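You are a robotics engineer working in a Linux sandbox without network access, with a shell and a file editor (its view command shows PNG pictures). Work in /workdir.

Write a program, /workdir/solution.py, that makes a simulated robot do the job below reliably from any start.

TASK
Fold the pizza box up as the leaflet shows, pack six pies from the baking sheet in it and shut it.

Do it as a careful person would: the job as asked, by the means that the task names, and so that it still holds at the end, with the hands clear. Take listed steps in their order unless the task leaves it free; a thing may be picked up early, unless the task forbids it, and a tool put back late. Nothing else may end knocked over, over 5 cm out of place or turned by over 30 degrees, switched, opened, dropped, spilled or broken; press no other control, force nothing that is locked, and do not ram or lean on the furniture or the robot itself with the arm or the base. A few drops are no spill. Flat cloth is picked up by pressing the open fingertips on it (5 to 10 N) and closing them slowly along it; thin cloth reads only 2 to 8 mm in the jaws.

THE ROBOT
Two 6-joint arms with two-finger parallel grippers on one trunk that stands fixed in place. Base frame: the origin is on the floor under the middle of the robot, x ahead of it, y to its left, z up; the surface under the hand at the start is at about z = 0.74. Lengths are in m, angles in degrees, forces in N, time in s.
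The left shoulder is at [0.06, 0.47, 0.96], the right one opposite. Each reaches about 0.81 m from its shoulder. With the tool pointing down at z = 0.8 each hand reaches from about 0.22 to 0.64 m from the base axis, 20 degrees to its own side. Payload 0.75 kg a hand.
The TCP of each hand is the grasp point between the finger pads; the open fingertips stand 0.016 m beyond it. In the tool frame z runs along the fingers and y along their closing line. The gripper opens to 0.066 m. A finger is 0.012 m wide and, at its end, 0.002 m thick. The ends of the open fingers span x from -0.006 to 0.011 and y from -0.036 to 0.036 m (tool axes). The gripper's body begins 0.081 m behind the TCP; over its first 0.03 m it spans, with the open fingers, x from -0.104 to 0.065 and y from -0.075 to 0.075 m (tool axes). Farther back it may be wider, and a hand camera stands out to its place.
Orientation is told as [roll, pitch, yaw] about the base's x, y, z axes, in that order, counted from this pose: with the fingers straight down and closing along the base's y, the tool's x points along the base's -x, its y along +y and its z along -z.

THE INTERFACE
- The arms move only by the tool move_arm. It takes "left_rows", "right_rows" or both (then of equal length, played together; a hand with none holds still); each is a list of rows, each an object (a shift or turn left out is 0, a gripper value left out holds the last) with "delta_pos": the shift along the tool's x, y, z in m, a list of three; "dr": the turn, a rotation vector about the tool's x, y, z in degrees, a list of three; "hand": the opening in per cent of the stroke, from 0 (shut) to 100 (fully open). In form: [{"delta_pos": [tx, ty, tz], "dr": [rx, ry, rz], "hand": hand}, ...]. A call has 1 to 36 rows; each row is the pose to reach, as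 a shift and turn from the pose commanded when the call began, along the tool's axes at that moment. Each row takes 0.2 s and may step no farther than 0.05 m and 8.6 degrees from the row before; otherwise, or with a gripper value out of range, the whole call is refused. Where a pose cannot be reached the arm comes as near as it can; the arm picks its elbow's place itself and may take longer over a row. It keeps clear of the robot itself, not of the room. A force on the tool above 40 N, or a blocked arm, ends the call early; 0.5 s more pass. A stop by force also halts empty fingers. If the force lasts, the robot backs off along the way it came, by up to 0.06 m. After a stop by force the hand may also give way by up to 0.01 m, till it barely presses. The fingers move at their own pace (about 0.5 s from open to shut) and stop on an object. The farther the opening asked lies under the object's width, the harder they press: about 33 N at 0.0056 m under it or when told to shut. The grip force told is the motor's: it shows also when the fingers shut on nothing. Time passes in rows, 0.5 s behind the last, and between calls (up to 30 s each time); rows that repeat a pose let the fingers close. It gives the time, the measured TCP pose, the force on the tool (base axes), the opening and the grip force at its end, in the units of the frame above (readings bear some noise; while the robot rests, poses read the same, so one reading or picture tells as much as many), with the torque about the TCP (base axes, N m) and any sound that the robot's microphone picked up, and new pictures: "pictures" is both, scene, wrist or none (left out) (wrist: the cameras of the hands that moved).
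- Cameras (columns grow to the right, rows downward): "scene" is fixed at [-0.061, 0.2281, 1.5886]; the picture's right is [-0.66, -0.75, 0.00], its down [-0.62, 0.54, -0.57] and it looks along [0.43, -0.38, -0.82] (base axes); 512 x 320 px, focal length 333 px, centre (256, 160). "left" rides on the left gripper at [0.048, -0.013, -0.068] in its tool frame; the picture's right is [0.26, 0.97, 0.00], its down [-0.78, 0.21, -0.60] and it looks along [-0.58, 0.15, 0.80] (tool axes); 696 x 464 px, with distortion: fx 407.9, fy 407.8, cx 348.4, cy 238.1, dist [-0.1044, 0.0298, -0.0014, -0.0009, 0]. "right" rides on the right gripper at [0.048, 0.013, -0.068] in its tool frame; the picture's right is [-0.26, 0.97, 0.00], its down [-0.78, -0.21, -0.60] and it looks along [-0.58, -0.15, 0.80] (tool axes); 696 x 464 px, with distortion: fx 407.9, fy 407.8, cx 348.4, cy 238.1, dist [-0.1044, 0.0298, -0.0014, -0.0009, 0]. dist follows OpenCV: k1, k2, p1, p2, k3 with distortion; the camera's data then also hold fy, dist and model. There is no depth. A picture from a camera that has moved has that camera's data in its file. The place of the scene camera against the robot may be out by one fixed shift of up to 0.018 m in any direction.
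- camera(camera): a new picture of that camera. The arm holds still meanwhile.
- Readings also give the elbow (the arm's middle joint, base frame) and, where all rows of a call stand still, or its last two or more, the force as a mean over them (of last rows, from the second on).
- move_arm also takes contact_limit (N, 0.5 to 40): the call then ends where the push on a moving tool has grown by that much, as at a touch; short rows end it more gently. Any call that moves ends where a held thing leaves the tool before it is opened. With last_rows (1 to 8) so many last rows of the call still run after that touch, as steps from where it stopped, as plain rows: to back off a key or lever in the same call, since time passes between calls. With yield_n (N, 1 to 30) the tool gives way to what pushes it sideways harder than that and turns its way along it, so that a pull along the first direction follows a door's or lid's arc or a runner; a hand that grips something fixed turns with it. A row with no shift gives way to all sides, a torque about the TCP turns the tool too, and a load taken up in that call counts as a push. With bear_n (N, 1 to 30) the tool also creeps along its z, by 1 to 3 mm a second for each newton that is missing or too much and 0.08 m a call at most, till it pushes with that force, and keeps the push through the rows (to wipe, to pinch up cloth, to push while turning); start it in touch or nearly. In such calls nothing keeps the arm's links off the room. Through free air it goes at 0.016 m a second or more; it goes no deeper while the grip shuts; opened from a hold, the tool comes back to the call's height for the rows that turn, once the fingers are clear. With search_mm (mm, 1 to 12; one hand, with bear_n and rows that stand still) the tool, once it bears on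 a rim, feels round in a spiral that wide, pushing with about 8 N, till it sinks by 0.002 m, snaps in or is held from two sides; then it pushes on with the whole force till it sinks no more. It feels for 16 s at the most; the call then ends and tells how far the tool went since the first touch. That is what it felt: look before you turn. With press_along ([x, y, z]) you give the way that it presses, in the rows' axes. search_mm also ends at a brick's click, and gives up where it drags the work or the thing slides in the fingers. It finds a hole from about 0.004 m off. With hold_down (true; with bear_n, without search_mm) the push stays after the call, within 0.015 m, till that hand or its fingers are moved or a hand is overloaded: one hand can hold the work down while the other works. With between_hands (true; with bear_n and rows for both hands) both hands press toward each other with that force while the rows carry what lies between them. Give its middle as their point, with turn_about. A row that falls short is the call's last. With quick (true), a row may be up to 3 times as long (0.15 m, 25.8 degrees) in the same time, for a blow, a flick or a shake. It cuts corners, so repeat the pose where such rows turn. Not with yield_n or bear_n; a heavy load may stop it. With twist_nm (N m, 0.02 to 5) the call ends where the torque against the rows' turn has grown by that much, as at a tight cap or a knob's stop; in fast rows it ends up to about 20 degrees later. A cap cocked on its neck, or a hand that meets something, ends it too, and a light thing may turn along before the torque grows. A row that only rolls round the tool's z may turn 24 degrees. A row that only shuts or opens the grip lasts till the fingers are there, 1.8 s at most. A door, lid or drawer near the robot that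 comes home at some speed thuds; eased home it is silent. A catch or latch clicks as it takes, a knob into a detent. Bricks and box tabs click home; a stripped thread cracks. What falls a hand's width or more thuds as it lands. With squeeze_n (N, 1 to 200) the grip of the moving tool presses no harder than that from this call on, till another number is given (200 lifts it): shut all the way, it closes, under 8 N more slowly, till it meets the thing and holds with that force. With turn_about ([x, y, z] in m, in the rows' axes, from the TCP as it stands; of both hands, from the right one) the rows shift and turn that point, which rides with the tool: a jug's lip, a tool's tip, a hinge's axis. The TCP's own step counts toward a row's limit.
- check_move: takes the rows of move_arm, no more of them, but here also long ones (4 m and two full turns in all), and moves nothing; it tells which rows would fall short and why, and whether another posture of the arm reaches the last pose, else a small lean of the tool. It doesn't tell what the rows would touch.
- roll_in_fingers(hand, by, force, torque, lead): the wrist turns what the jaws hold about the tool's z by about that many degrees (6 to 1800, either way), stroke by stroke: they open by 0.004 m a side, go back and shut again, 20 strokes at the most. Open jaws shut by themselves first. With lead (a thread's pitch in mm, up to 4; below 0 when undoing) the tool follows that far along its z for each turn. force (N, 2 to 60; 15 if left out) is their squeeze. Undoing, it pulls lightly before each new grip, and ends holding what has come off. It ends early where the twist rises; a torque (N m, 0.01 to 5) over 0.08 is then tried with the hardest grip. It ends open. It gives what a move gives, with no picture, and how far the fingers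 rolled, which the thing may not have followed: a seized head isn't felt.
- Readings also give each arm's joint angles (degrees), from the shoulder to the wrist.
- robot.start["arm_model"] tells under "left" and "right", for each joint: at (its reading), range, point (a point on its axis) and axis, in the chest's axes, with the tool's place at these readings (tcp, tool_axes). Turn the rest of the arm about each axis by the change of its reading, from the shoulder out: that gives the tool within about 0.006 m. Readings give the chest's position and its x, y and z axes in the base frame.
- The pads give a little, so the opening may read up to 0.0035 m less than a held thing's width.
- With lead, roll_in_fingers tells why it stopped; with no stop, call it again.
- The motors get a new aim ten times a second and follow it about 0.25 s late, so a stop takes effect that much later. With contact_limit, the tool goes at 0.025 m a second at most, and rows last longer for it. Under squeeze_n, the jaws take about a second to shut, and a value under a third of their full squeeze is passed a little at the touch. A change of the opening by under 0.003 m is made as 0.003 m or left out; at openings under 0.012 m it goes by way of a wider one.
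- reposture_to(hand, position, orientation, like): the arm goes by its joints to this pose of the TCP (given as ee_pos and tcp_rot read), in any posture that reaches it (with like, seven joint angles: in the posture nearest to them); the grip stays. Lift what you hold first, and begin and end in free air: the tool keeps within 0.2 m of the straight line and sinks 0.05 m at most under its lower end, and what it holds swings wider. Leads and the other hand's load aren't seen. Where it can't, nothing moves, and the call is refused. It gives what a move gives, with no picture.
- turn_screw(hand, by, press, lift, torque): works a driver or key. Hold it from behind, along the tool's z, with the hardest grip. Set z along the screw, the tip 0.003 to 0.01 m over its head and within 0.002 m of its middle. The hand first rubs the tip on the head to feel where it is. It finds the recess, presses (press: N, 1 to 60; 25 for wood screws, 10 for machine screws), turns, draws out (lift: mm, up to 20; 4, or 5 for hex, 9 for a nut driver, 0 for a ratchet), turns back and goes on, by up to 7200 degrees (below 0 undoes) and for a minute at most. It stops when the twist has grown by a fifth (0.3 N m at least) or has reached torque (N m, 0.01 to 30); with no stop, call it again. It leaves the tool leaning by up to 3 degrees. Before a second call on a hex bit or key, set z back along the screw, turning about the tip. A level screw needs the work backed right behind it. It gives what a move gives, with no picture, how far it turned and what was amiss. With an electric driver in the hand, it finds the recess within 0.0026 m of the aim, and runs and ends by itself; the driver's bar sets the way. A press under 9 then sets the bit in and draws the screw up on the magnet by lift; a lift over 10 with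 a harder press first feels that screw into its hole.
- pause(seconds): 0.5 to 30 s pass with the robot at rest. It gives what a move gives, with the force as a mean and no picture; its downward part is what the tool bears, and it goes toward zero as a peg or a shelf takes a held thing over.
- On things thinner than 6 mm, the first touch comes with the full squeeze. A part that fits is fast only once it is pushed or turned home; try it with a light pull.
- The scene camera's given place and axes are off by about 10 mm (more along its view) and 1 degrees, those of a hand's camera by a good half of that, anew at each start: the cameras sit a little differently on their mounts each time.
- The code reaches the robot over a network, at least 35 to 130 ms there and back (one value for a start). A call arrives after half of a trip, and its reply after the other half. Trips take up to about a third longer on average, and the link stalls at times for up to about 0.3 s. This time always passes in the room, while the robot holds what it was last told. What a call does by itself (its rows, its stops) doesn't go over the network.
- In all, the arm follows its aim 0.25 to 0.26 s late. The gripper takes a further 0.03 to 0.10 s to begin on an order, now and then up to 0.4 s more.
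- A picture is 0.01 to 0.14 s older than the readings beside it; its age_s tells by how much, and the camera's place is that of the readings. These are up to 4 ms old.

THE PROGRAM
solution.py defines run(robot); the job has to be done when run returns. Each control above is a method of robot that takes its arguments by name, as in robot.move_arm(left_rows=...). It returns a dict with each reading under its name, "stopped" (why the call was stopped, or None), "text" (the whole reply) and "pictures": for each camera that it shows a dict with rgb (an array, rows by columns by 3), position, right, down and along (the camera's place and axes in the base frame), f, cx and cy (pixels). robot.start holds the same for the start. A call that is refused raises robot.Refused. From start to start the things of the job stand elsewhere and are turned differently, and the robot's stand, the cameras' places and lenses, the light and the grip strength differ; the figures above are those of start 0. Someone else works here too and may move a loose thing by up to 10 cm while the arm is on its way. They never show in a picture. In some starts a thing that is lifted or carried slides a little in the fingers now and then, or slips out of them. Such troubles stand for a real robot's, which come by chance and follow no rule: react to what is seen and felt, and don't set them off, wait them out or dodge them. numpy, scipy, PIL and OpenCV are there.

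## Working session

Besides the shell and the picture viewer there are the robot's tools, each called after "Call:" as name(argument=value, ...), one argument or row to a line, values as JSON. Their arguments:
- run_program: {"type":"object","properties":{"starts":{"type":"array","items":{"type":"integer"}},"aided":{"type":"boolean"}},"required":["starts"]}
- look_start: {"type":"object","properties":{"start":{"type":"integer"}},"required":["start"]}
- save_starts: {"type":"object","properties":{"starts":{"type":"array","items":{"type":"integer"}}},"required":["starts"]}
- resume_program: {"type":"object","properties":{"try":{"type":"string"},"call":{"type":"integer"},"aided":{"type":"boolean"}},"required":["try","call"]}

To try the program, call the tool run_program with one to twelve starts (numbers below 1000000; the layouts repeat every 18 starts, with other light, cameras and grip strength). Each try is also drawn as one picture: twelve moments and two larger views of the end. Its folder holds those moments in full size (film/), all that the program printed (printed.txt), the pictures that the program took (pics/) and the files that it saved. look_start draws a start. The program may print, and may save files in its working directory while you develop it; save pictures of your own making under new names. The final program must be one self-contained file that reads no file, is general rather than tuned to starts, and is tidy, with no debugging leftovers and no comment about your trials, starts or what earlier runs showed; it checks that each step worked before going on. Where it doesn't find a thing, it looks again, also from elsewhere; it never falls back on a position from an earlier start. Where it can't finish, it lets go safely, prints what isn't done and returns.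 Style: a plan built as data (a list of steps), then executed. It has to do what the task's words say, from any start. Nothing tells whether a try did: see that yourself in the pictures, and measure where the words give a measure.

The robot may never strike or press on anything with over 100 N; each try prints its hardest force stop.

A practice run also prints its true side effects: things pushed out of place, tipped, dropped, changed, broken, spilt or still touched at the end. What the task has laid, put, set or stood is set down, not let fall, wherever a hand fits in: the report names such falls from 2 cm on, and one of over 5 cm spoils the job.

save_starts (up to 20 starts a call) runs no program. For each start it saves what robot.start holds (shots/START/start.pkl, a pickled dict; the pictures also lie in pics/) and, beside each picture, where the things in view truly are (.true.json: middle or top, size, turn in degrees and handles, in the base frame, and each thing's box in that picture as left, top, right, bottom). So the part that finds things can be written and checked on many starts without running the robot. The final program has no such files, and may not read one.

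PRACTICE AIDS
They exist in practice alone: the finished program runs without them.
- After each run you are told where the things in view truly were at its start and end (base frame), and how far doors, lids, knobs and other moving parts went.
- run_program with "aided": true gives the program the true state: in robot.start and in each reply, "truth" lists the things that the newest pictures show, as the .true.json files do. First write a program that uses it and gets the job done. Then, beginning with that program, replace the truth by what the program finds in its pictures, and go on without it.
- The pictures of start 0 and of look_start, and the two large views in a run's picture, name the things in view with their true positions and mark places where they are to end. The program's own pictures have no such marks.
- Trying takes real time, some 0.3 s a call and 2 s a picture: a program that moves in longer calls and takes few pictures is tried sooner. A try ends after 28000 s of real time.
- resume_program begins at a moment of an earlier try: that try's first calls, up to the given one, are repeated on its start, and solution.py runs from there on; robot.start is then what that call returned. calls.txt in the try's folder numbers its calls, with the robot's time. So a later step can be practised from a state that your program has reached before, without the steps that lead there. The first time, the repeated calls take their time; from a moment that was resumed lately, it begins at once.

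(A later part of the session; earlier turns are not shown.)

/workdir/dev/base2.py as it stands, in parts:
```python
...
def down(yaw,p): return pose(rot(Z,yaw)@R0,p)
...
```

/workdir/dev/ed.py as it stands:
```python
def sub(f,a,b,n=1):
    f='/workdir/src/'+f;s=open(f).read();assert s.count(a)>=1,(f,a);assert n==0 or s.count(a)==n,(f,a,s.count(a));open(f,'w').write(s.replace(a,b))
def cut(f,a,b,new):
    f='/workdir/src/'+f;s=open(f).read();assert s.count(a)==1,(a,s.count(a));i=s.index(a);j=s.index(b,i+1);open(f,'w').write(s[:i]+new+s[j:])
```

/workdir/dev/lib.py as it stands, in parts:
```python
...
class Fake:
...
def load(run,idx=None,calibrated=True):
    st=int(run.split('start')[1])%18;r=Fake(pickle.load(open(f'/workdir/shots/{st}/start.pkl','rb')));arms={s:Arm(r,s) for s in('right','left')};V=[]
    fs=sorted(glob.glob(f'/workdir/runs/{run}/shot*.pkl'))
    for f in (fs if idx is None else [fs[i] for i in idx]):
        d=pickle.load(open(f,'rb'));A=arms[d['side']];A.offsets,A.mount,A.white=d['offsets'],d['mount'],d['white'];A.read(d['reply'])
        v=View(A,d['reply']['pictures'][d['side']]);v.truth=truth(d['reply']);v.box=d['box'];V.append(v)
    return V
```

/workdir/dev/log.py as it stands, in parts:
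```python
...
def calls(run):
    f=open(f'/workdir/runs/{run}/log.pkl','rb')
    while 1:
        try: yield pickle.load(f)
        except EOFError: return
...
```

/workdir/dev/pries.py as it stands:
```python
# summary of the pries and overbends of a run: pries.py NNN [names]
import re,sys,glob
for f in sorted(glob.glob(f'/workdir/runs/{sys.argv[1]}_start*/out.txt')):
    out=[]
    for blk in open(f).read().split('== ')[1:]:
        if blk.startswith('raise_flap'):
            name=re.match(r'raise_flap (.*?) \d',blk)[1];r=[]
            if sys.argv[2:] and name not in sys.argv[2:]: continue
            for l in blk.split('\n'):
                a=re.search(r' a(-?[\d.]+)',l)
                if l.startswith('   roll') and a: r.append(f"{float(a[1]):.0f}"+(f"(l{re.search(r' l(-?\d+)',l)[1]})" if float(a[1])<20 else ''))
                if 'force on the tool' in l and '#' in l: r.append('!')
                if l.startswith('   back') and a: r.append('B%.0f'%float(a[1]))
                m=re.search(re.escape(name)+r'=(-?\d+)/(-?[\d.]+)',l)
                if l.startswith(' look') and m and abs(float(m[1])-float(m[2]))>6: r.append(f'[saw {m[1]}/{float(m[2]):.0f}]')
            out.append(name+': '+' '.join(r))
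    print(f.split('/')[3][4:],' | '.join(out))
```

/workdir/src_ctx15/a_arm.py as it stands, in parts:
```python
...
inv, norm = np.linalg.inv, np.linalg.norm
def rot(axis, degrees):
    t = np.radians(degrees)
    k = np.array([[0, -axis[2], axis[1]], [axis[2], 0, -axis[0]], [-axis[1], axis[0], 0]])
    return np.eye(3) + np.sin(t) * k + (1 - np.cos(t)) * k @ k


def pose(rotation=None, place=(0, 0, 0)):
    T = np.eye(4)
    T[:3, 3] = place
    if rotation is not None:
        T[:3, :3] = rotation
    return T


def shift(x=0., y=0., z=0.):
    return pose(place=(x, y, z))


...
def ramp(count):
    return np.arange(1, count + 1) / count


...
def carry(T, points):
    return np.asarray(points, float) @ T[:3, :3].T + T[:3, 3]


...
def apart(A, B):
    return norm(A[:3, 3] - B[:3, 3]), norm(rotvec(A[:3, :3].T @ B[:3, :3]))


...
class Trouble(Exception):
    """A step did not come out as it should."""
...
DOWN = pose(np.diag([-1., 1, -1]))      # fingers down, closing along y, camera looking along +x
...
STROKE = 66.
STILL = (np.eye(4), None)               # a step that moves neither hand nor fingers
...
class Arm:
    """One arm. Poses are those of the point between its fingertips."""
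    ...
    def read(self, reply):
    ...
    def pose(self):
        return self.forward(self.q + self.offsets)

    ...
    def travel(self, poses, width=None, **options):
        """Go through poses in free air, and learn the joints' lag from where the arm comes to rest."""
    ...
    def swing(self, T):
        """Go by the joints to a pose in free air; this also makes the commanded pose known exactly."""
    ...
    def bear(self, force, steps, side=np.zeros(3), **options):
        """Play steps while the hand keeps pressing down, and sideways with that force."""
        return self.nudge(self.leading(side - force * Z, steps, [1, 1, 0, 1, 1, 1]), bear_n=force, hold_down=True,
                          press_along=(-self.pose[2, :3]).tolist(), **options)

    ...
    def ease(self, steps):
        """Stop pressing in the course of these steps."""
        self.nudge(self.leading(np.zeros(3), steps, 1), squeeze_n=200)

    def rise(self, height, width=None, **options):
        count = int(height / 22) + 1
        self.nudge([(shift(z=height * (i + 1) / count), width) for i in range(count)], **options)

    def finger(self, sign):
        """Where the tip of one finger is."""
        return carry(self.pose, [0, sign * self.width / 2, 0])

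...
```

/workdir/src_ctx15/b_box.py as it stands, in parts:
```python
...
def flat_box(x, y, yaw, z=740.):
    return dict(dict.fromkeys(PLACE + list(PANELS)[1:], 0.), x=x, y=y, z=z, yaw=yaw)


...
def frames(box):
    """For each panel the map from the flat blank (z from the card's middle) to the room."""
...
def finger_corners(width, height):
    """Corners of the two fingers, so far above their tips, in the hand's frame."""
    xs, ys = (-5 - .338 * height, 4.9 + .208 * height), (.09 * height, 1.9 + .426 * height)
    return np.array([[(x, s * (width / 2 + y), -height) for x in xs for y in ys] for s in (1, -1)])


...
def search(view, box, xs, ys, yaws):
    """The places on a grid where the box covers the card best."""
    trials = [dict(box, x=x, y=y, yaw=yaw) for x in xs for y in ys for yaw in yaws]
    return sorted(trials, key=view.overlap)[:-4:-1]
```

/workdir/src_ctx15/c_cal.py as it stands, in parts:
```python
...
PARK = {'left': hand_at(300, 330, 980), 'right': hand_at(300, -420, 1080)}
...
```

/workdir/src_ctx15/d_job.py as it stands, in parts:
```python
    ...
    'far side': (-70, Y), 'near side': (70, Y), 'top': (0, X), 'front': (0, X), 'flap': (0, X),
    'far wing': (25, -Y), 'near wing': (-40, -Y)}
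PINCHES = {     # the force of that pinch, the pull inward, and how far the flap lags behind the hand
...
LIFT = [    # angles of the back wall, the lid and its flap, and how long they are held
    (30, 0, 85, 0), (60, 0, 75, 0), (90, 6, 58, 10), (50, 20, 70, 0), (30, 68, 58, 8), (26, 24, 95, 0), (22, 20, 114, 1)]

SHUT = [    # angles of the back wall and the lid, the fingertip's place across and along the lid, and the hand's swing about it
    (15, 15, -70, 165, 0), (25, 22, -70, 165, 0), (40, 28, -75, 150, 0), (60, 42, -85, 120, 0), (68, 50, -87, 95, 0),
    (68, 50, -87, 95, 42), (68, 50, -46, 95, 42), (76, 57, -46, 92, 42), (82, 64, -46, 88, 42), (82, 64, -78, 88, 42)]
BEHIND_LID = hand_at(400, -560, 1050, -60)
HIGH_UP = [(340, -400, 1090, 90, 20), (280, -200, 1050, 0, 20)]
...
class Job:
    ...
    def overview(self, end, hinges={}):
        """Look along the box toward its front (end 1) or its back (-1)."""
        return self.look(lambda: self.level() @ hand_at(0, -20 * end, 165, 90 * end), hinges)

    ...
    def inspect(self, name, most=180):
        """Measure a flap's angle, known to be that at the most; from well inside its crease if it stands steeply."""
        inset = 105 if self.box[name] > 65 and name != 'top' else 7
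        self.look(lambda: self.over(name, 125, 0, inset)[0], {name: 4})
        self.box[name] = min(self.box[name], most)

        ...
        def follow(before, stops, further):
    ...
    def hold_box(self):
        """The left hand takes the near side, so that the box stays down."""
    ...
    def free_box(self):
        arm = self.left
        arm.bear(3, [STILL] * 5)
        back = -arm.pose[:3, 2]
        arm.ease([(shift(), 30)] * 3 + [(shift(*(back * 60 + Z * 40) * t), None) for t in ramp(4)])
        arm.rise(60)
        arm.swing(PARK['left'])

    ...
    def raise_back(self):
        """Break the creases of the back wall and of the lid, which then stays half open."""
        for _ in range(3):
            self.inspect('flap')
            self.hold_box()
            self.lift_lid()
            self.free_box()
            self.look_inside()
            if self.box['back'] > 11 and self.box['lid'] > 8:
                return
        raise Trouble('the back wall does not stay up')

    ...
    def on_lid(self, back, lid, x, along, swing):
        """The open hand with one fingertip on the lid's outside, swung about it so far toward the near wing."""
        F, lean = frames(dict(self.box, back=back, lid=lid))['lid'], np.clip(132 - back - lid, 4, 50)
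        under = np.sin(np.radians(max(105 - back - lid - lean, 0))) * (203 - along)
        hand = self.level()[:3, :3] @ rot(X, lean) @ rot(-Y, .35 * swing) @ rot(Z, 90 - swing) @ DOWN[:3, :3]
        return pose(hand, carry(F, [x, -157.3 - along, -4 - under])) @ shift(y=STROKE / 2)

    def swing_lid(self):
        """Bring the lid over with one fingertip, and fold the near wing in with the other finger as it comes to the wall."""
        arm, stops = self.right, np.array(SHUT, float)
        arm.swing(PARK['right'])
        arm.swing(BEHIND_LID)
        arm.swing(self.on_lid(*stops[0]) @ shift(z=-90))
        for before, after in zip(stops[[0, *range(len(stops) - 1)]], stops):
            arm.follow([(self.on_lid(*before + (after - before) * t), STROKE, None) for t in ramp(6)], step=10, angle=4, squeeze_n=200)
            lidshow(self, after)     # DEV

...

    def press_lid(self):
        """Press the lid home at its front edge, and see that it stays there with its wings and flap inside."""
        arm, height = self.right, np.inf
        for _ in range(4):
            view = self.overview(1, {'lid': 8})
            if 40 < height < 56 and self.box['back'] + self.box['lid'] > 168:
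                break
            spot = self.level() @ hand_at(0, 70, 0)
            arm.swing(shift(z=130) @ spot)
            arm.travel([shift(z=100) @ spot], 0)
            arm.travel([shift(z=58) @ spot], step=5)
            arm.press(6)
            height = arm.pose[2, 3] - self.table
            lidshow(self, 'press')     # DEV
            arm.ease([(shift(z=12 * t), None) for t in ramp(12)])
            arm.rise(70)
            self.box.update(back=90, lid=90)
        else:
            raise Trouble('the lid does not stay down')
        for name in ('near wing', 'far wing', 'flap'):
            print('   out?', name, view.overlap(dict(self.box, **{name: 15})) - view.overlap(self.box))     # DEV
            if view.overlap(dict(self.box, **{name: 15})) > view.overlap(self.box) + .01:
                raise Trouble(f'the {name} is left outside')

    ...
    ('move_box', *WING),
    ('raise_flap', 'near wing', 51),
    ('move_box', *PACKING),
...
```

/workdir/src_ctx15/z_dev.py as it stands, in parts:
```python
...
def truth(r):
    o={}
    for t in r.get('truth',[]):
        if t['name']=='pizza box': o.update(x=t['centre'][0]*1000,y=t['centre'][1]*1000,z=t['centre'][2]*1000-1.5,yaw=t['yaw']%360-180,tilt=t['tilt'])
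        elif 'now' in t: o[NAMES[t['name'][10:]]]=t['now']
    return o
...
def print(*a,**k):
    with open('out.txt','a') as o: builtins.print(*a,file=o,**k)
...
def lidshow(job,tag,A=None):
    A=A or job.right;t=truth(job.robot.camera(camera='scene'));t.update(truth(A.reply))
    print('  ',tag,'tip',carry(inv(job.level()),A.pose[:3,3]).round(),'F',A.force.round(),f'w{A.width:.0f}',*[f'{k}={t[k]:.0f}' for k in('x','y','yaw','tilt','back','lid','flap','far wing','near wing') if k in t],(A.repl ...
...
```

```bash
cd /workdir && for s in 55 84 89; do echo "--- $s"; sed -n '/down tip/,$p' runs/080_start$s/out.txt | sed -e 's/tip\[/[/; s/far wing/fw/; s/near wing/nw/; s/tilt=0 //' | cut -c1-140 | grep -v '^   \[ \(15\|25\|40\|60\)' | head -32; done
```

```text
--- 55
   down tip [-84. -17. 107.] F [-0.  1.  9.] w66 x=416 y=-208 yaw=-2 back=79 lid=54 nw=53 
   again: the lid does not go down
 look100 sh0.49 ov0.91 at 421,-189,-2 err[ 5.9 18.9 -0.6  1.4]
 look101 sh0.73 ov0.90 at 430,-182,-2 err[15.3 25.7 -0.1  1. ]
   take in 4,24.9 out 6,25.1 l4 F8,4,-4 w2 g20 d-6,-28,-0 t1 a91.5 
 look102 sh0.80 ov0.92 at 405,-238,-2 err[ 9.3 18.1 -0.1  1.1]
   hold 46 [-103.2   52.5   40.1] 2.2 [ 3.7 -7.8 12.9]
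   [ 68.  50. -87.  95.   0.] tip [-121.  -84.  135.] F [-4. -2.  0.] w66 x=399 y=-256 yaw=-4 back=76 lid=46 flap=104 nw=52 
   [ 68.  50. -87.  95.  42.] tip [-109.  -60.  140.] F [4. 3. 1.] w66 x=399 y=-256 yaw=-4 back=76 lid=44 nw=52 
   [ 68.  50. -46.  95.  42.] tip [-75. -61. 132.] F [-8. -2.  0.] w66 x=403 y=-252 yaw=-2 back=76 lid=46 nw=88 
   [ 76.  57. -46.  92.  42.] tip [-74. -36. 115.] F [-6. -4.  2.] w66 x=403 y=-252 yaw=-2 back=86 lid=48 nw=89 
   [ 82.  64. -46.  88.  42.] tip [-74. -20.  98.] F [-7. -5.  3.] w66 x=403 y=-252 yaw=-2 back=90 lid=56 nw=89 
   [ 82.  64. -78.  88.  42.] tip [-100.  -17.  106.] F [ 4.  4. -2.] w66 x=404 y=-252 yaw=-2 back=90 lid=55 nw=87 
   down tip [-103.  -19.   58.] F [2. 1. 8.] w66 x=400 y=-247 yaw=-4 back=90 lid=82 nw=88 
== press_lid @ 1137 01:23
 look103 sh0.74 ov0.98 at 403,-242,-7 err lid=84/83.4
   press tip [-3. 68. 47.] F [ 2.  2. 12.] w0 back=90 lid=92 flap=103 fw=93 nw=88 
 look104 sh0.79 ov0.99 at 400,-243,-3 err lid=90/91.8
   out? nw -0.075944245
   out? fw -0.08800024
   out? flap -0.058369398
== withdraw @ 1149 01:23
== end @ 1152
--- 84
   down tip [-50. -50. 114.] F [ 0. -0.  7.] w66 x=435 y=-237 yaw=1 back=70 lid=57 nw=88 
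   again: the lid does not go down
 look102 sh0.90 ov0.96 at 438,-230,-2 err[-2.8 -2.8  0.7 -0.5]
 look103 sh0.86 ov0.96 at 440,-233,-2 err[-0.6 -6.2  1.7 -0.4]
   take in -4,24.7 out -2,24.8 l4 F10,3,-4 w2 g29 d3,4,0 t1 a91.5 
 look104 sh0.86 ov0.95 at 406,-239,0 err[  0.2 -10.1   1.7   0.1]
   hold 46 [-103.6   52.    38.8] 1.9 [  6.8 -11.   13.8]
   [ 68.  50. -87.  95.   0.] tip [-117.  -83.  137.] F [-4. -2.  1.] w66 x=407 y=-229 yaw=0 back=65 lid=49 flap=98 nw=60 
   [ 68.  50. -87.  95.  42.] tip [-110.  -61.  140.] F [ 5.  2. -0.] w66 x=407 y=-229 yaw=0 back=63 lid=49 flap=98 nw=60 
   [ 68.  50. -46.  95.  42.] tip [-71. -59. 134.] F [-8. -2.  0.] w66 x=415 y=-222 yaw=3 back=61 lid=52 flap=98 nw=88 
   [ 76.  57. -46.  92.  42.] tip [-68. -37. 120.] F [-13.  -9.  14.] w66 x=415 y=-222 yaw=3 back=66 lid=59 flap=98 nw=94 
   # 1116 stopped in row 5 (right hand): the force on the tool passed its limit 
   [ 82.  64. -46.  88.  42.] tip [-63. -33. 118.] F [-0.  0.  3.] w66 x=417 y=-220 yaw=4 back=68 lid=59 nw=99  the force on the tool passed
   [ 82.  64. -78.  88.  42.] tip [-82. -32. 116.] F [12. -6.  7.] w66 x=415 y=-222 yaw=2 back=70 lid=58 nw=96 
   down tip [-104.  -24.   65.] F [ 1. -2.  6.] w66 x=411 y=-189 yaw=-10 back=72 lid=56 nw=83 
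== press_lid @ 1129 01:22
 look105 sh0.17 ov0.99 at 444,-197,14 err lid=70/52.7
 look107 sh0.35 ov0.55 at 499,-370,13 err[  32.7 -189.6    3.3    6.8] lid=62/26.6
 look108 sh0.00 ov0.79 at 504,-383,16 err[  37.7 -203.4    1.8   10.2] lid=62/26.6
   press tip [-6. 70. 30.] F [0. 1. 2.] w0 x=466 y=-180 yaw=6 back=22 lid=27 fw=102 nw=60 
 look109 sh0.11 ov0.91 at 513,-355,-15 err[  46.6 -175.     1.8  -21.3] lid=79/25.8
 look111 sh0.25 ov0.60 at 515,-387,2 err[  49.3 -207.1    2.    -4.2] lid=61/25.8
 look112 sh0.00 ov0.85 at 510,-392,-14 err[  44.4 -212.1    1.8  -19.5] lid=61/25.8
   press tip [-4. 68. 32.] F [1. 1. 3.] w0 x=466 y=-180 yaw=6 back=21 lid=25 flap=98 fw=102 nw=60 
 look113 sh0.00 ov0.83 at 513,-385,-3 err[  47.4 -205.5    1.8   -8.9] lid=74/24.1
 look115 sh0.29 ov0.64 at 525,-381,5 err[  59.4 -200.5    0.7   -1. ] lid=89/None
 look116 sh0.12 ov0.73 at 526,-393,4 err[  60.1 -212.8    1.5   -2.1] lid=89/24.1
   press tip [-4. 69. 33.] F [ 1. -0.  3.] w0 x=466 y=-180 yaw=6 back=20 lid=24 flap=97 fw=102 nw=60 
 look117 sh0.00 ov0.87 at 535,-386,18 err[  68.9 -205.8    1.8   12.1] lid=74/24.1
 look119 sh0.27 ov0.64 at 527,-381,5 err[  61.  -200.6    0.8   -0.7] lid=102/None
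 look120 sh0.23 ov0.77 at 523,-414,10 err[  56.6 -233.5    1.9    3.7] lid=102/24.1
 look122 sh0.28 ov0.64 at 526,-380,5 err[  60.4 -200.3    0.5   -0.7] lid=100/None
--- 89
   down tip [-99. -18.  63.] F [ 2.  2. 10.] w66 x=425 y=-240 yaw=0 back=90 lid=79 nw=2 
== press_lid @ 1139 01:22
 look102 sh0.19 ov0.96 at 454,-208,35 err lid=56/57.3
 look104 sh0.78 ov0.59 at 495,-195,15 err[2.6 2.5 0.9 0.5] lid=140/43.7
 look105 sh0.67 ov0.91 at 492,-203,15 err[ 0.4 -5.6  0.   0.3] lid=140/43.7
   press tip [-5. 67. 31.] F [1. 1. 2.] w0 x=492 y=-197 yaw=15 back=48 lid=44 nw=19 
 look106 sh0.77 ov0.96 at 491,-196,15 err[-1.3  1.1  0.2  0.5] lid=90/43.7
   press tip [-6. 69. 33.] F [0. 1. 3.] w0 x=492 y=-197 yaw=15 back=48 
 look107 sh0.76 ov0.96 at 491,-196,15 err[-1.4  1.1  0.2  0.4] lid=89/43.7
   press tip [-5. 69. 33.] F [1. 2. 2.] w0 x=492 y=-197 yaw=15 back=48 
 look108 sh0.75 ov0.97 at 490,-196,15 err[-1.7  1.   0.2  0.4] lid=90/43.7
   press tip [-6. 68. 31.] F [-2. -1.  2.] w0 x=492 y=-197 yaw=15 back=48 
   again: the lid does not stay down
 look110 sh0.78 ov0.57 at 494,-193,15 err[ 2.3  3.6 -0.6  0.3]
 look111 sh0.79 ov0.95 at 486,-192,16 err[-6.2  5.   0.1  0.5] lid=117/43.7
   press tip [-4. 69. 33.] F [2. 1. 3.] w0 x=492 y=-197 yaw=15 back=48 lid=44 
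 look112 sh0.79 ov0.94 at 489,-192,15 err[-3.4  5.2  0.1  0.3] lid=90/43.7
   press tip [-3. 66. 33.] F [0. 1. 2.] w0 x=492 y=-197 yaw=15 back=48 
 look113 sh0.76 ov0.96 at 481,-193,15 err[-10.5   3.9   0.2   0.4] lid=94/43.7
   press tip [-4. 68. 33.] F [2. 1. 2.] w0 x=492 y=-197 yaw=15 back=48 
 look114 sh0.75 ov0.94 at 484,-193,15 err[-8.1  3.9  0.2  0.3] lid=90/43.7
   press tip [-3. 69. 33.] F [1. 1. 2.] w0 x=492 y=-197 yaw=15 back=48 
TROUBLE the lid does not stay down
== end @ 1232
```

```bash
cd /workdir/dev && cat log.py && cat > sh.py <<'E'
# geometry of the outer fingertip against the near wing in swing_lid
from lib import *
from log import calls
import re
def geo(run):
    txt=open(f'/workdir/runs/{run}/out.txt').read()
    m=re.search(r'== shut_lid @ (\d+)',txt)
    if not m: return
    n0=int(m[1]);st=pickle.load(open(f'/workdir/runs/{run}/state{n0}.pkl','rb'))
    A=Arm(Fake(st['start']),'right');A.__dict__.update(st['right']);L=Arm(Fake(st['start']),'left');L.__dict__.update(st['left'])
    box=st['job']['box'];t={};err=None;k=0;L0=None
    for d in calls(run):
        t.update(truth(d['reply']))
        if d['n']<=n0 or d['call']!='camera': continue
        k+=1
        if err is None: err={q:box[q]-t[q] for q in('x','y','yaw')};print(run,'err',np.array(list(err.values())))
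        A.read(d['reply']);L.read(d['reply'])
        if k==6: L0=L.pose
        if k in(6,7,8):
            b=dict(box,z=st['job']['table'],roll=0,pitch=0,**{q:t[q]+err[q] for q in err},back=t['back'],lid=t['lid'])
            F=inv(frames(b)['lid'])
            o,i=carry(F,A.finger(1)),carry(F,A.finger(-1))
            if o[0]>i[0]: o,i=i,o
            s=-F[:3,:3]@A.pose[:3,2]
            print(f"  back {t['back']:.0f} lid {t['lid']:.0f} nw {t['near wing']:.0f} in",i+[0,157.3,0],'out',o+[97,157.3,0],'shaft',(s*10),'left moved',(L.pose[:3,3]-L0[:3,3]),'F',A.force,L.force)
        if k==8: break
for r in sys.argv[1:]: geo(r)
E
python3 sh.py 080_start{83,59,88,54,78,82,55,79,89,84}
```

```text
import pickle,sys,numpy as np
np.set_printoptions(suppress=True,linewidth=200,precision=1)
def calls(run):
    f=open(f'/workdir/runs/{run}/log.pkl','rb')
    while 1:
        try: yield pickle.load(f)
        except EOFError: return
if __name__=='__main__':
    a,b=(int(sys.argv[2]),int(sys.argv[3])) if len(sys.argv)>2 else (0,0);s=sys.argv[4] if len(sys.argv)>4 else 'right'
    for d in calls(sys.argv[1]):
        r=d['reply'];o={k:v for k,v in d['args'].items() if k in('bear_n','squeeze_n','contact_limit')}
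        if a<=d['n']<=b: print(d['n'],d['call'][:4],len(d['args'].get(s+'_rows',[])),*[f'{k[0]}{v:.0f}' for k,v in o.items()],np.array(r[s+'_ee_pos'])*1000,np.array(r[s+'_tcp_rot']),'F',np.array(r[s+'_force']).round(),'w%.1f g%.0f'%(r[s+'_gripper_width']*1000,r[s+'_grip_force']),[n[:110] for n in d['notes']] or '')
        elif not b and d['notes']: print(d['n'],[n[:140] for n in d['notes']])
080_start83 err [1.6 2.6 0.7]Traceback (most recent call last):
  File "/workdir/dev/sh.py", line 27, in <module>
    for r in sys.argv[1:]: geo(r)
                           ~~~^^^
  File "/workdir/dev/sh.py", line 17, in geo
    A.read(d['reply']);L.read(d['reply'])
    ~~~~~~^^^^^^^^^^^^
  File "/workdir/src/a_arm.py", line 181, in read
    tool = Rot.from_euler('xyz', reply[side + '_tcp_rot'], degrees=True).as_matrix() @ DOWN[:3, :3]
                                 ~~~~~^^^^^^^^^^^^^^^^^^^
KeyError: 'right_tcp_rot'
```

```bash
cd /workdir/dev && python3 - <<'E'
from ed import *
sub('/workdir/dev/sh.py',"        if d['n']<=n0 or d['call']!='camera': continue","        if 'right_tcp_rot' in d['reply']: rep=d['reply']\n        if d['n']<=n0 or d['call']!='camera': continue") if False else None
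s=open('/workdir/dev/sh.py').read()
s=s.replace("        if d['n']<=n0 or d['call']!='camera': continue","        if 'right_tcp_rot' in d['reply']: rep=d['reply']\n        if d['n']<=n0 or d['call']!='camera': continue").replace("A.read(d['reply']);L.read(d['reply'])","A.read(rep);L.read(rep)")
open('/workdir/dev/sh.py','w').write(s)
E
python3 sh.py 080_start{83,59,88,54,78,82,55,79,89,84}
```

```text
080_start83 err [1.6 2.6 0.7]
  back 76 lid 38 nw 63 in [-85.  -96.4  -4.7] out [ -35.1 -114.3   37.4] shaft [-2.7 -7.4 -6.1] left moved [0. 0. 0.] F [ 4.1  2.7 -0.9] [ 0.1 -1.4 17.5]
  back 76 lid 40 nw 100 in [-49.6 -91.   -5.3] out [  -0.7 -109.8   35.7] shaft [-2.5 -7.4 -6.3] left moved [ 0.1  0.1 -0.1] F [-7.2 -2.3 -1.1] [ 0.5 -1.5 18.2]
  back 85 lid 45 nw 102 in [-47.9 -88.   -3.7] out [   1.3 -109.8   36.3] shaft [-2.5 -6.9 -6.8] left moved [ 0.1  0.1 -0.1] F [-7.4 -4.2  2.8] [ 1.3 -2.2 18.7]
080_start59 err [5.7 5.  1.3]
  back 71 lid 46 nw 62 in [-85.4 -99.3  -7.3] out [ -35.8 -119.    34.2] shaft [-2.7 -7.2 -6.5] left moved [0. 0. 0.] F [4.2 1.8 0. ] [-0.5  4.2 19.1]
  back 73 lid 47 nw 99 in [-50.4 -91.2  -7.2] out [  -1.5 -112.4   32.6] shaft [-2.4 -7.  -6.7] left moved [0. 0. 0.] F [-6.9 -2.1  0.9] [ 0.   2.8 17.4]
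  back 80 lid 54 nw 100 in [-49.5 -88.9  -6.2] out [  -0.5 -112.6   32.4] shaft [-2.5 -6.6 -7.1] left moved [ 0.1  0.  -0. ] F [-7.3 -3.1  3.2] [-0.1  2.  17.8]
080_start88 err [ 3.3 -1.3  0.3]
  back 24 lid 40 nw 61 in [-85.8 -77.7 115.5] out [-36.1 -56.2 155.4] shaft [-2.7 -9.4  1.9] left moved [0. 0. 0.] F [ 3.6  1.6 -1. ] [-0.3  0.7 19.7]
  back 24 lid 42 nw 95 in [-51.1 -73.4 108.9] out [ -2.2 -53.5 149.1] shaft [-2.5 -9.5  1.8] left moved [ 0.2 -0.   0. ] F [-6.4 -2.9 -0.1] [ 1.1 -1.4 19. ]
  back 81 lid 48 nw 97 in [-49.5 -88.7  -2.3] out [  -0.4 -109.5   38. ] shaft [-2.5 -7.1 -6.6] left moved [ 0.2 -0.  -0.1] F [-5.1 -3.7  2. ] [ 0.3 -1.3 19. ]
080_start54 err [1.8 2.9 0.8]
  back 74 lid 40 nw 62 in [ -84.3 -100.9   -4.7] out [ -34.9 -118.5   37.5] shaft [-2.7 -7.4 -6.1] left moved [0. 0. 0.] F [ 4.   2.4 -0.2] [-0.7  1.6 17.9]
  back 74 lid 42 nw 88 in [-58.4 -92.5  -4.3] out [  -7.7 -111.5   38.7] shaft [-2.5 -7.5 -6.1] left moved [ 2.4  0.3 -0.1] F [-6.3 -2.7 -1.1] [-0.3 -0.6 16.6]
  back 82 lid 48 nw 90 in [-55.7 -89.3  -3.9] out [  -5.1 -111.9   37.2] shaft [-2.4 -7.1 -6.6] left moved [ 2.4  0.3 -0.1] F [-5.5 -2.5  3.1] [-0.2  0.7 18.3]
080_start78 err [-0.2 -2.3 -0.7]
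  back 76 lid 39 nw 62 in [-86.  -94.7  -6.4] out [ -36.7 -112.6   35.7] shaft [-2.6 -7.5 -6.1] left moved [0. 0. 0.] F [ 3.9  1.9 -0.7] [-2.5  4.1 16.9]
  back 76 lid 40 nw 84 in [-63.4 -86.7  -6.2] out [ -12.  -106.4   37.5] shaft [-2.6 -7.5 -6.1] left moved [ 4.3  0.4 -0.2] F [-6.9 -3.   0.4] [ 0.1 -0.8 15.9]
  back 84 lid 45 nw 88 in [-60.6 -83.3  -5.1] out [  -9.  -106.3   37.2] shaft [-2.5 -7.1 -6.6] left moved [ 4.4  0.3 -0.2] F [-6.  -4.9  3. ] [-1.9  4.4 19.5]
080_start82 err [ 9.8 -9.3  1.2]
  back 69 lid 40 nw 62 in [ -85.3 -100.     8.5] out [ -35.9 -113.3   52.2] shaft [-2.7 -8.  -5.4] left moved [0. 0. 0.] F [ 4.7  2.3 -0.4] [ 0.7 -0.6 19.3]
  back 66 lid 44 nw 79 in [-71.  -92.1   9.6] out [ -16.8 -108.3   57. ] shaft [-2.6 -8.2 -5.1] left moved [ 6.5  1.7 -0.6] F [-10.6  -3.1   1.4] [ 1.5 -2.2 19.5]
  back 72 lid 53 nw 87 in [-65.  -92.6   8. ] out [ -11.5 -112.9   53.1] shaft [-2.5 -7.7 -5.9] left moved [ 6.5  1.7 -0.6] F [-7.  -4.   2.8] [ 0.6 -0.9 19.3]
080_start55 err [6.1 3.3 1. ]
  back 73 lid 41 nw 57 in [ -85.5 -100.5   -2.7] out [ -36.  -117.6   39.9] shaft [-2.7 -7.5 -6. ] left moved [0. 0. 0.] F [2.3 0.7 0.9] [-0.6  2.9 18.5]
  back 71 lid 43 nw 71 in [-72.3 -90.9  -1.3] out [ -19.3 -110.3   44. ] shaft [-2.6 -7.7 -5.8] left moved [ 7.6  2.3 -1.6] F [-11.8  -3.6   1.1] [ 1.2 -1.5 17.1]
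  back 78 lid 50 nw 79 in [-66.6 -88.6  -1.4] out [ -14.1 -111.1   41.9] shaft [-2.5 -7.3 -6.4] left moved [ 7.7  2.2 -1.7] F [-8.9 -5.   3.9] [-1.5  5.2 20.3]
080_start79 err [ 0.5 -2.7 -0.7]
  back 24 lid 41 nw 54 in [-85.1 -73.9 109.9] out [-35.4 -52.9 150.8] shaft [-2.7 -9.5  1.8] left moved [0. 0. 0.] F [3.  1.3 0.2] [-0.1  0.2 17.1]
  back 24 lid 42 nw 66 in [-76.5 -71.5 102.6] out [-22.8 -51.  148. ] shaft [-2.6 -9.5  1.8] left moved [10.4  2.2 -0.4] F [-11.8  -2.9   2.7] [ 2.5 -2.6 16. ]
  back 79 lid 50 nw 70 in [-73.3 -82.7  -4.6] out [ -20.  -105.9   39.1] shaft [-2.5 -7.3 -6.4] left moved [12.5  2.2 -0.4] F [-11.3  -9.3   8.7] [ 0.6  2.4 19.4]
080_start89 err [3.4 4.2 0.5]
  back 22 lid 43 nw 54 in [-85.4 -79.7 112.8] out [-35.7 -59.4 153.9] shaft [-2.7 -9.5  1.6] left moved [0. 0. 0.] F [ 3.1  2.7 -0.8] [-2.6  7.2 18. ]
  back 22 lid 45 nw 65 in [-76.6 -75.2 103.9] out [-23.1 -55.3 149.3] shaft [-2.5 -9.5  1.8] left moved [10.   1.6 -0.4] F [-13.1  -3.9   2.6] [ 0.9  0.3 14.6]
  back 79 lid 50 nw 70 in [-72.6 -85.4  -4.6] out [ -18.8 -108.8   39.2] shaft [-2.5 -7.3 -6.3] left moved [10.7  1.5 -0.7] F [-17.4 -13.7  17.4] [-0.8  4.7 17.9]
080_start84 err [-1.2 -1.3  0.3]
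  back 65 lid 51 nw 59 in [ -83.3 -104.2   -0.7] out [ -34.  -122.7   41. ] shaft [-2.7 -7.3 -6.3] left moved [0. 0. 0.] F [4.1 2.1 0. ] [-0.1  2.2 19.4]
  back 62 lid 55 nw 88 in [ -61.  -100.5   -0.8] out [  -8.8 -121.3   43. ] shaft [-2.7 -7.4 -6.2] left moved [ 5.6  0.7 -0.2] F [-8.5 -3.5  1. ] [ 0.5 -0.1 18. ]
  back 67 lid 59 nw 96 in [-56.  -98.6  -0.3] out [  -1.6 -119.7   45.4] shaft [-2.7 -7.5 -6. ] left moved [ 7.7  1.2 -0.5] F [-15.9 -13.1  18. ] [ 3.8 -1.9 17.9]
```

```bash
cd /workdir/dev && cat > wingc.py <<'E'
from lib import *
J=Job.__new__(Job);J.box=flat_box(0,0,0,0);J.table=0
def on_lid(back,lid,x,along,swing,k):
    F, lean = frames(dict(J.box, back=back, lid=lid))['lid'], np.clip(132 - back - lid, 4, 50)
    hand = rot(X, lean) @ rot(-Y, k * swing) @ rot(Z, 90 - swing) @ DOWN[:3, :3]
    return pose(hand, carry(F, [x, -157.3 - along, -4])) @ shift(y=STROKE / 2)
def geo(back,lid,x,along,swing,k,dtau=-4):
    T=on_lid(back,lid,x,along,swing,k);F=inv(frames(dict(J.box,back=back,lid=lid+dtau))['lid'])@T
    hs=np.arange(0,80,.5);P=np.array([finger_corners(66,h) for h in hs])     # h,finger,corner,3
    P=carry(F,P);o=int(P[0,0,0,0]>P[0,1,0,0]);P[...,2]+=-1.5-P[:,1-o,:,2].max();hin=hs[P[:,1-o,:,2].max(1).argmax()]
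    Q=P[:,o];Q=np.concatenate([Q[:,:1]+(Q[:,2:3]-Q[:,:1])*t for t in np.linspace(0,1,11)]+[Q],1)
    dx,n=-97-Q[...,0],Q[...,2];r=np.hypot(dx,n)
    ang=np.degrees(np.arctan2(n,dx)+np.arcsin(np.clip(1.5/r,0,1)));ok=(r<43.5)&(n>3)
    if not ok.any(): return 'free'
    i=np.unravel_index(np.where(ok,ang,-1).argmax(),ang.shape)
    gap=(dx-1.5)[abs(n)<1.5].min() if (abs(n)<1.5).any() else np.nan
    return f'{ang[i]:.0f}(r{r[i]:.0f} h{hs[i[0]]:.0f} gap{gap:.0f})'
if __name__=='__main__':
  for swing,k,xs in((42,.35,(-74,-68,-60,-52,-46)),(32,.45,(-66,-60,-54,-48,-42,-38)),(28,.5,(-62,-56,-50,-44,-38,-34)),(24,.6,(-60,-54,-48,-42,-36,-32))):
    for b,l in((68,50),(80,52),(92,55)):
        print(swing,k,b,l,*[f'{x}:'+geo(b,l,x,85,swing,k) for x in xs])
E
python3 wingc.py
```

```text
42 0.35 68 50 -74:61(r43 h10 gap41) -68:71(r43 h1 gap35) -60:82(r42 h0 gap27) -52:93(r41 h0 gap19) -46:101(r42 h0 gap13)
42 0.35 80 52 -74:62(r43 h4 gap34) -68:71(r42 h0 gap28) -60:82(r40 h0 gap20) -52:93(r40 h0 gap12) -46:102(r40 h0 gap6)
42 0.35 92 55 -74:59(r39 h0 gap24) -68:68(r36 h0 gap18) -60:80(r34 h0 gap10) -52:94(r33 h0 gap2) -46:148(r4 h44 gap-4)
32 0.45 68 50 -66:61(r40 h0 gap36) -60:69(r38 h0 gap30) -54:78(r36 h0 gap24) -48:88(r35 h0 gap18) -42:98(r35 h0 gap12) -38:104(r35 h0 gap8)
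32 0.45 80 52 -66:61(r40 h0 gap31) -60:69(r37 h0 gap25) -54:78(r35 h0 gap19) -48:88(r34 h0 gap13) -42:98(r34 h0 gap7) -38:105(r35 h0 gap3)
32 0.45 92 55 -66:57(r36 h0 gap26) -60:66(r33 h0 gap20) -54:76(r30 h0 gap14) -48:88(r29 h0 gap8) -42:99(r29 h0 gap2) -38:140(r3 h40 gap-2)
28 0.5 68 50 -62:61(r37 h0 gap33) -56:70(r34 h0 gap27) -50:80(r32 h0 gap21) -44:90(r32 h0 gap15) -38:101(r32 h0 gap9) -34:108(r33 h0 gap5)
28 0.5 80 52 -62:60(r36 h0 gap30) -56:69(r34 h0 gap24) -50:79(r32 h0 gap18) -44:90(r31 h0 gap12) -38:101(r31 h0 gap6) -34:108(r32 h0 gap2)
28 0.5 92 55 -62:57(r33 h0 gap24) -56:67(r30 h0 gap18) -50:78(r28 h0 gap12) -44:90(r27 h0 gap6) -38:103(r28 h0 gap0) -34:152(r4 h38 gap-4)
24 0.6 68 50 -60:59(r35 h0 gap34) -54:68(r32 h0 gap28) -48:78(r30 h0 gap22) -42:90(r29 h0 gap16) -36:102(r29 h0 gap10) -32:109(r30 h0 gap6)
24 0.6 80 52 -60:58(r34 h0 gap31) -54:67(r31 h0 gap25) -48:78(r29 h0 gap19) -42:90(r29 h0 gap13) -36:102(r29 h0 gap7) -32:110(r30 h0 gap3)
24 0.6 92 55 -60:56(r32 h0 gap25) -54:65(r29 h0 gap19) -48:77(r27 h0 gap13) -42:90(r26 h0 gap7) -36:103(r26 h0 gap1) -32:143(r4 h36 gap-3)
```

```bash
cd /workdir && grep -l 'again: the far side' runs/080*/out.txt runs/079*/out.txt; python3 dev/pries.py 080 | cut -c1-260 | head -70
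```

```text
runs/079_start59/out.txt
start54 far side: 3(l15) 58 104 B89 [saw 79/89] | near side: 0(l8) 9(l26) 64 105 B87 | top: 44 75 97 B65 B81 | far wing: 18(l39) 78 ! B90 [saw 104/90] B102 | near wing: ! 0(l-3) 25 80 106 | flap: 56 109 B104
start55 far side: 17(l38) 74 B80 B89 | near side: 56 103 B86 | top: 41 69 99 B82 | far wing: 9(l23) 70 ! 111 B103 | near wing: ! 0(l-3) ! 0(l-3) 55 99 | flap: 55 [saw 38/30] 108 B104 [saw 114/104]
start59 far side: 7(l25) 53 ! 100 B86 | near side: 24 89 B82 B90 | top: 40 ! 67 ! 94 B82 | far wing: 1(l13) 61 ! 113 B99 | near wing: 13(l33) [saw 3/13] 72 107 | flap: 6(l18) 66 111 B104
start76 far side: 51 ! 84 B80 B92 | near side: 56 85 B81 B92 | top: 46 76 99 B81 | far wing: 63 ! 110 B99 | near wing: 13(l33) [saw 22/13] 64 106 | flap: 59 [saw 39/32] 107 B100
start78 far side: 19(l42) 74 B80 B89 | near side: 19(l40) 75 B80 B90 | top: 47 80 B77 | far wing: 17(l35) 75 ! B91 B99 | near wing: ! 0(l-3) 15(l33) ! 14(l-3) [saw 21/14] 68 106 | flap: 60 [saw 40/33] 108 B99
start79 far side: 18(l36) 73 B80 B90 | near side: 10(l27) 56 89 B78 B89 | top: 44 70 98 B80 | far wing: ! 18(l42) ! 25 79 B90 B99 | near wing: ! 0(l-3) 59 94 | flap: 59 105 B98
start81 far side: 60 ! 104 B88 | near side: 59 103 B85 B90 | top: 41 ! 71 98 B79 | far wing: 15(l31) ! 77 ! B93 B99 | near wing: 59 108 | flap: 58 [saw 39/32] 106 B100
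start82 far side: ! 0(l7) 0(l10) 0(l14) 1(l10) 9(l31) 59 [saw 39/32] ! ! 103 B89 | near side: 57 84 B84 B90 | top: 42 68 97 B80 | far wing: 14(l30) ! 74 ! 111 B102 | near wing: 62 105 | flap: 57 [saw 39/31] 106 B103
start83 far side: 5(l20) 56 104 B78 B87 | near side: 54 102 B84 B89 | top: 45 76 100 B80 | far wing: 7(l19) 57 ! 100 B97 | near wing: 15(l34) [saw 4/15] 64 108 | flap: 62 [saw 42/34] B77 B103
start84 far side: 17(l43) 71 ! B78 B90 | near side: 12(l27) 16(l48) 69 B73 B87 | top: 44 72 100 B78 | far wing: 52 ! 76 B90 B102 | near wing: 64 102 | flap: 65 B84 B103
start88 far side: 55 ! 104 B79 B86 | near side: 56 103 B87 | top: 42 71 96 B80 | far wing: 18(l38) 69 ! 109 B100 | near wing: 53 84 105 | flap: 60 ! [saw 42/33] B73 B103
start89 far side: 61 ! 101 B79 B92 | near side: 60 100 B86 [saw 77/86] B88 | top: 44 67 98 B81 | far wing: 9(l24) 68 ! 106 B102 | near wing: 51 ! 27 94 | flap: 52 94 B98
```

```bash
cd /workdir
cd dev && python3 - <<'E'
from ed import *
f='/workdir/src/d_job.py'
cut(f,"SHUT = [","BEHIND_LID",'''SHUT = [    # angles of the back wall and the lid, the fingertip's place across and along the lid, and the hand's swing about it
    (15, 15, -70, 165, 0), (25, 22, -70, 165, 0), (40, 28, -75, 140, 0), (58, 40, -80, 90, 0), (68, 50, -80, 85, 0),
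    (68, 50, -80, 85, 25), (68, 50, -39, 85, 25), (80, 52, -39, 87, 25), (92, 55, -40, 89, 25), (92, 55, -70, 89, 25)]
''')
sub(f,"rot(-Y, .35 * swing)","rot(-Y, .72 * swing)")
sub(f,"(30, 68, 58, 8)","(30, 63, 60, 8)")
sub(f,"""            self.inspect('flap')
            self.hold_box()""","""            self.overview(-1)
            self.hold_box()""")
sub(f,"('raise_flap', 'near wing', 51)","('raise_flap', 'near wing', 52)")
cut(f,"    def swing_lid(self):","    def press_lid(self):",'''    def guide_lid(self, stops):
        """Take the fingertip on the lid through these stops. False where the lid jams."""
        arm, stops = self.right, np.array(stops, float)
        for before, after in zip(stops[[0, *range(len(stops) - 1)]], stops):
            path = [(self.on_lid(*before + (after - before) * t), STROKE, None) for t in ramp(6)]
            free = arm.follow(path, step=10, angle=4, squeeze_n=200) and apart(arm.pose, path[-1][0])[0] < 16
            lidshow(self, after)     # DEV
            print('      lag', apart(arm.pose, path[-1][0])[0])     # DEV
            if not free:
                return False
        return True

    def lower_lid(self):
        """Press the lid straight down. False if it stops short."""
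        arm = self.right
        arm.travel([shift(z=-40) @ arm.goal], step=5)
        for force in (4, 8):
            arm.bear(force, [STILL] * 6)
        lidshow(self, 'down')     # DEV
        height = arm.pose[2, 3] - self.table
        arm.ease([(shift(z=10 * t), None) for t in ramp(5)])
        arm.rise(100 if height < 70 else 15)
        return height < 70

    def shut_lid(self):
        """Bring the lid over with one fingertip, and fold the near wing in with the other finger as it comes to the wall."""
        arm, start = self.right, self.on_lid(*SHUT[0]) @ shift(z=-90)
        self.hold_box()
        for place in (PARK['right'], BEHIND_LID, start):
            arm.swing(place)
        over = self.guide_lid(SHUT)
        self.free_box()
        if not (over and self.lower_lid()):
            arm.swing(self.on_lid(*SHUT[5]))
            self.guide_lid(SHUT[5::-1])
            arm.travel([start])
            raise Trouble('the lid does not go down')
        self.box.update({'back': 87, 'lid': 83, 'flap': 92, 'near wing': 90, 'far wing': 90})

''')
E
cat ed.py; cat > /tmp/t.py <<'E'
import sys;sys.path.insert(0,'/workdir/dev')
from wingc import *
for b,l in((68,50),(80,52),(92,55)):
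    print(b,l,*[f'{x}:'+geo(b,l,x,85,25,.72) for x in (-80,-66,-62,-56,-50,-44,-39,-34)])
for s in SHUT:
    T=J.on_lid(*s);print(s,T[:3,3].round(),carry(T,[0,-33,0]).round(),carry(T,[0,33,0]).round())
E
python3 /tmp/t.py; cd /workdir; ./build.sh exp/e1.py; cd dev; timeout 500 python3 fake.py; tail -5 /tmp/fk/out.txt
```

```text
def sub(f,a,b,n=1):
    f='/workdir/src/'+f;s=open(f).read();assert s.count(a)>=1,(f,a);assert n==0 or s.count(a)==n,(f,a,s.count(a));open(f,'w').write(s.replace(a,b))
def cut(f,a,b,new):
    f='/workdir/src/'+f;s=open(f).read();assert s.count(a)==1,(a,s.count(a));i=s.index(a);j=s.index(b,i+1);open(f,'w').write(s[:i]+new+s[j:])
68 50 -80:free -66:55(r40 h0 gap43) -62:60(r38 h0 gap39) -56:69(r35 h0 gap33) -50:79(r33 h0 gap27) -44:89(r32 h0 gap21) -39:98(r32 h0 gap16) -34:107(r33 h0 gap11)
80 52 -80:free -66:55(r40 h0 gap42) -62:60(r37 h0 gap38) -56:69(r35 h0 gap32) -50:79(r33 h0 gap26) -44:89(r32 h0 gap20) -39:98(r32 h0 gap15) -34:107(r33 h0 gap10)
92 55 -80:free -66:53(r38 h0 gap34) -62:58(r35 h0 gap30) -56:67(r32 h0 gap24) -50:78(r30 h0 gap18) -44:89(r29 h0 gap12) -39:99(r29 h0 gap7) -34:108(r30 h0 gap2)
(15, 15, -70, 165, 0) [-103. -308.   80.] [ -70. -308.   80.] [-136. -308.   80.]
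(25, 22, -70, 165, 0) [-103. -272.  137.] [ -70. -272.  137.] [-136. -272.  137.]
(40, 28, -75, 150, 0) [-108. -205.  172.] [ -75. -205.  172.] [-141. -205.  172.]
(60, 42, -85, 120, 0) [-118. -111.  164.] [ -85. -111.  164.] [-151. -111.  164.]
(68, 50, -87, 95, 0) [-120.  -85.  134.] [-87. -85. 134.] [-153.  -85.  134.]
(68, 50, -87, 95, 42) [-111.  -62.  134.] [-87. -85. 134.] [-134.  -39.  133.]
(68, 50, -46, 95, 42) [-70. -62. 134.] [-46. -85. 134.] [-93. -39. 133.]
(76, 57, -46, 92, 42) [-70. -37. 116.] [-46. -59. 121.] [-93. -14. 111.]
(82, 64, -46, 88, 42) [-70. -20. 100.] [-46. -43. 104.] [-93.   2.  95.]
(82, 64, -78, 88, 42) [-102.  -20.  100.] [-78. -43. 104.] [-125.    2.   95.]
TROUBLE the lid does not stay down 593
   hold 46 [-110.6   70.5   38.9] 2.0 [0.5 0.  0.3]
== press_lid @ 526 02:22
   again: the lid does not stay down
TROUBLE the lid does not stay down
== end @ 593Traceback (most recent call last):
  File "<stdin>", line 3, in <module>
  File "/workdir/dev/ed.py", line 4, in cut
    f='/workdir/src/'+f;s=open(f).read();assert s.count(a)==1,(a,s.count(a));i=s.index(a);j=s.index(b,i+1);open(f,'w').write(s[:i]+new+s[j:])
                          ~~~~^^^
FileNotFoundError: [Errno 2] No such file or directory: '/workdir/src//workdir/src/d_job.py'
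```

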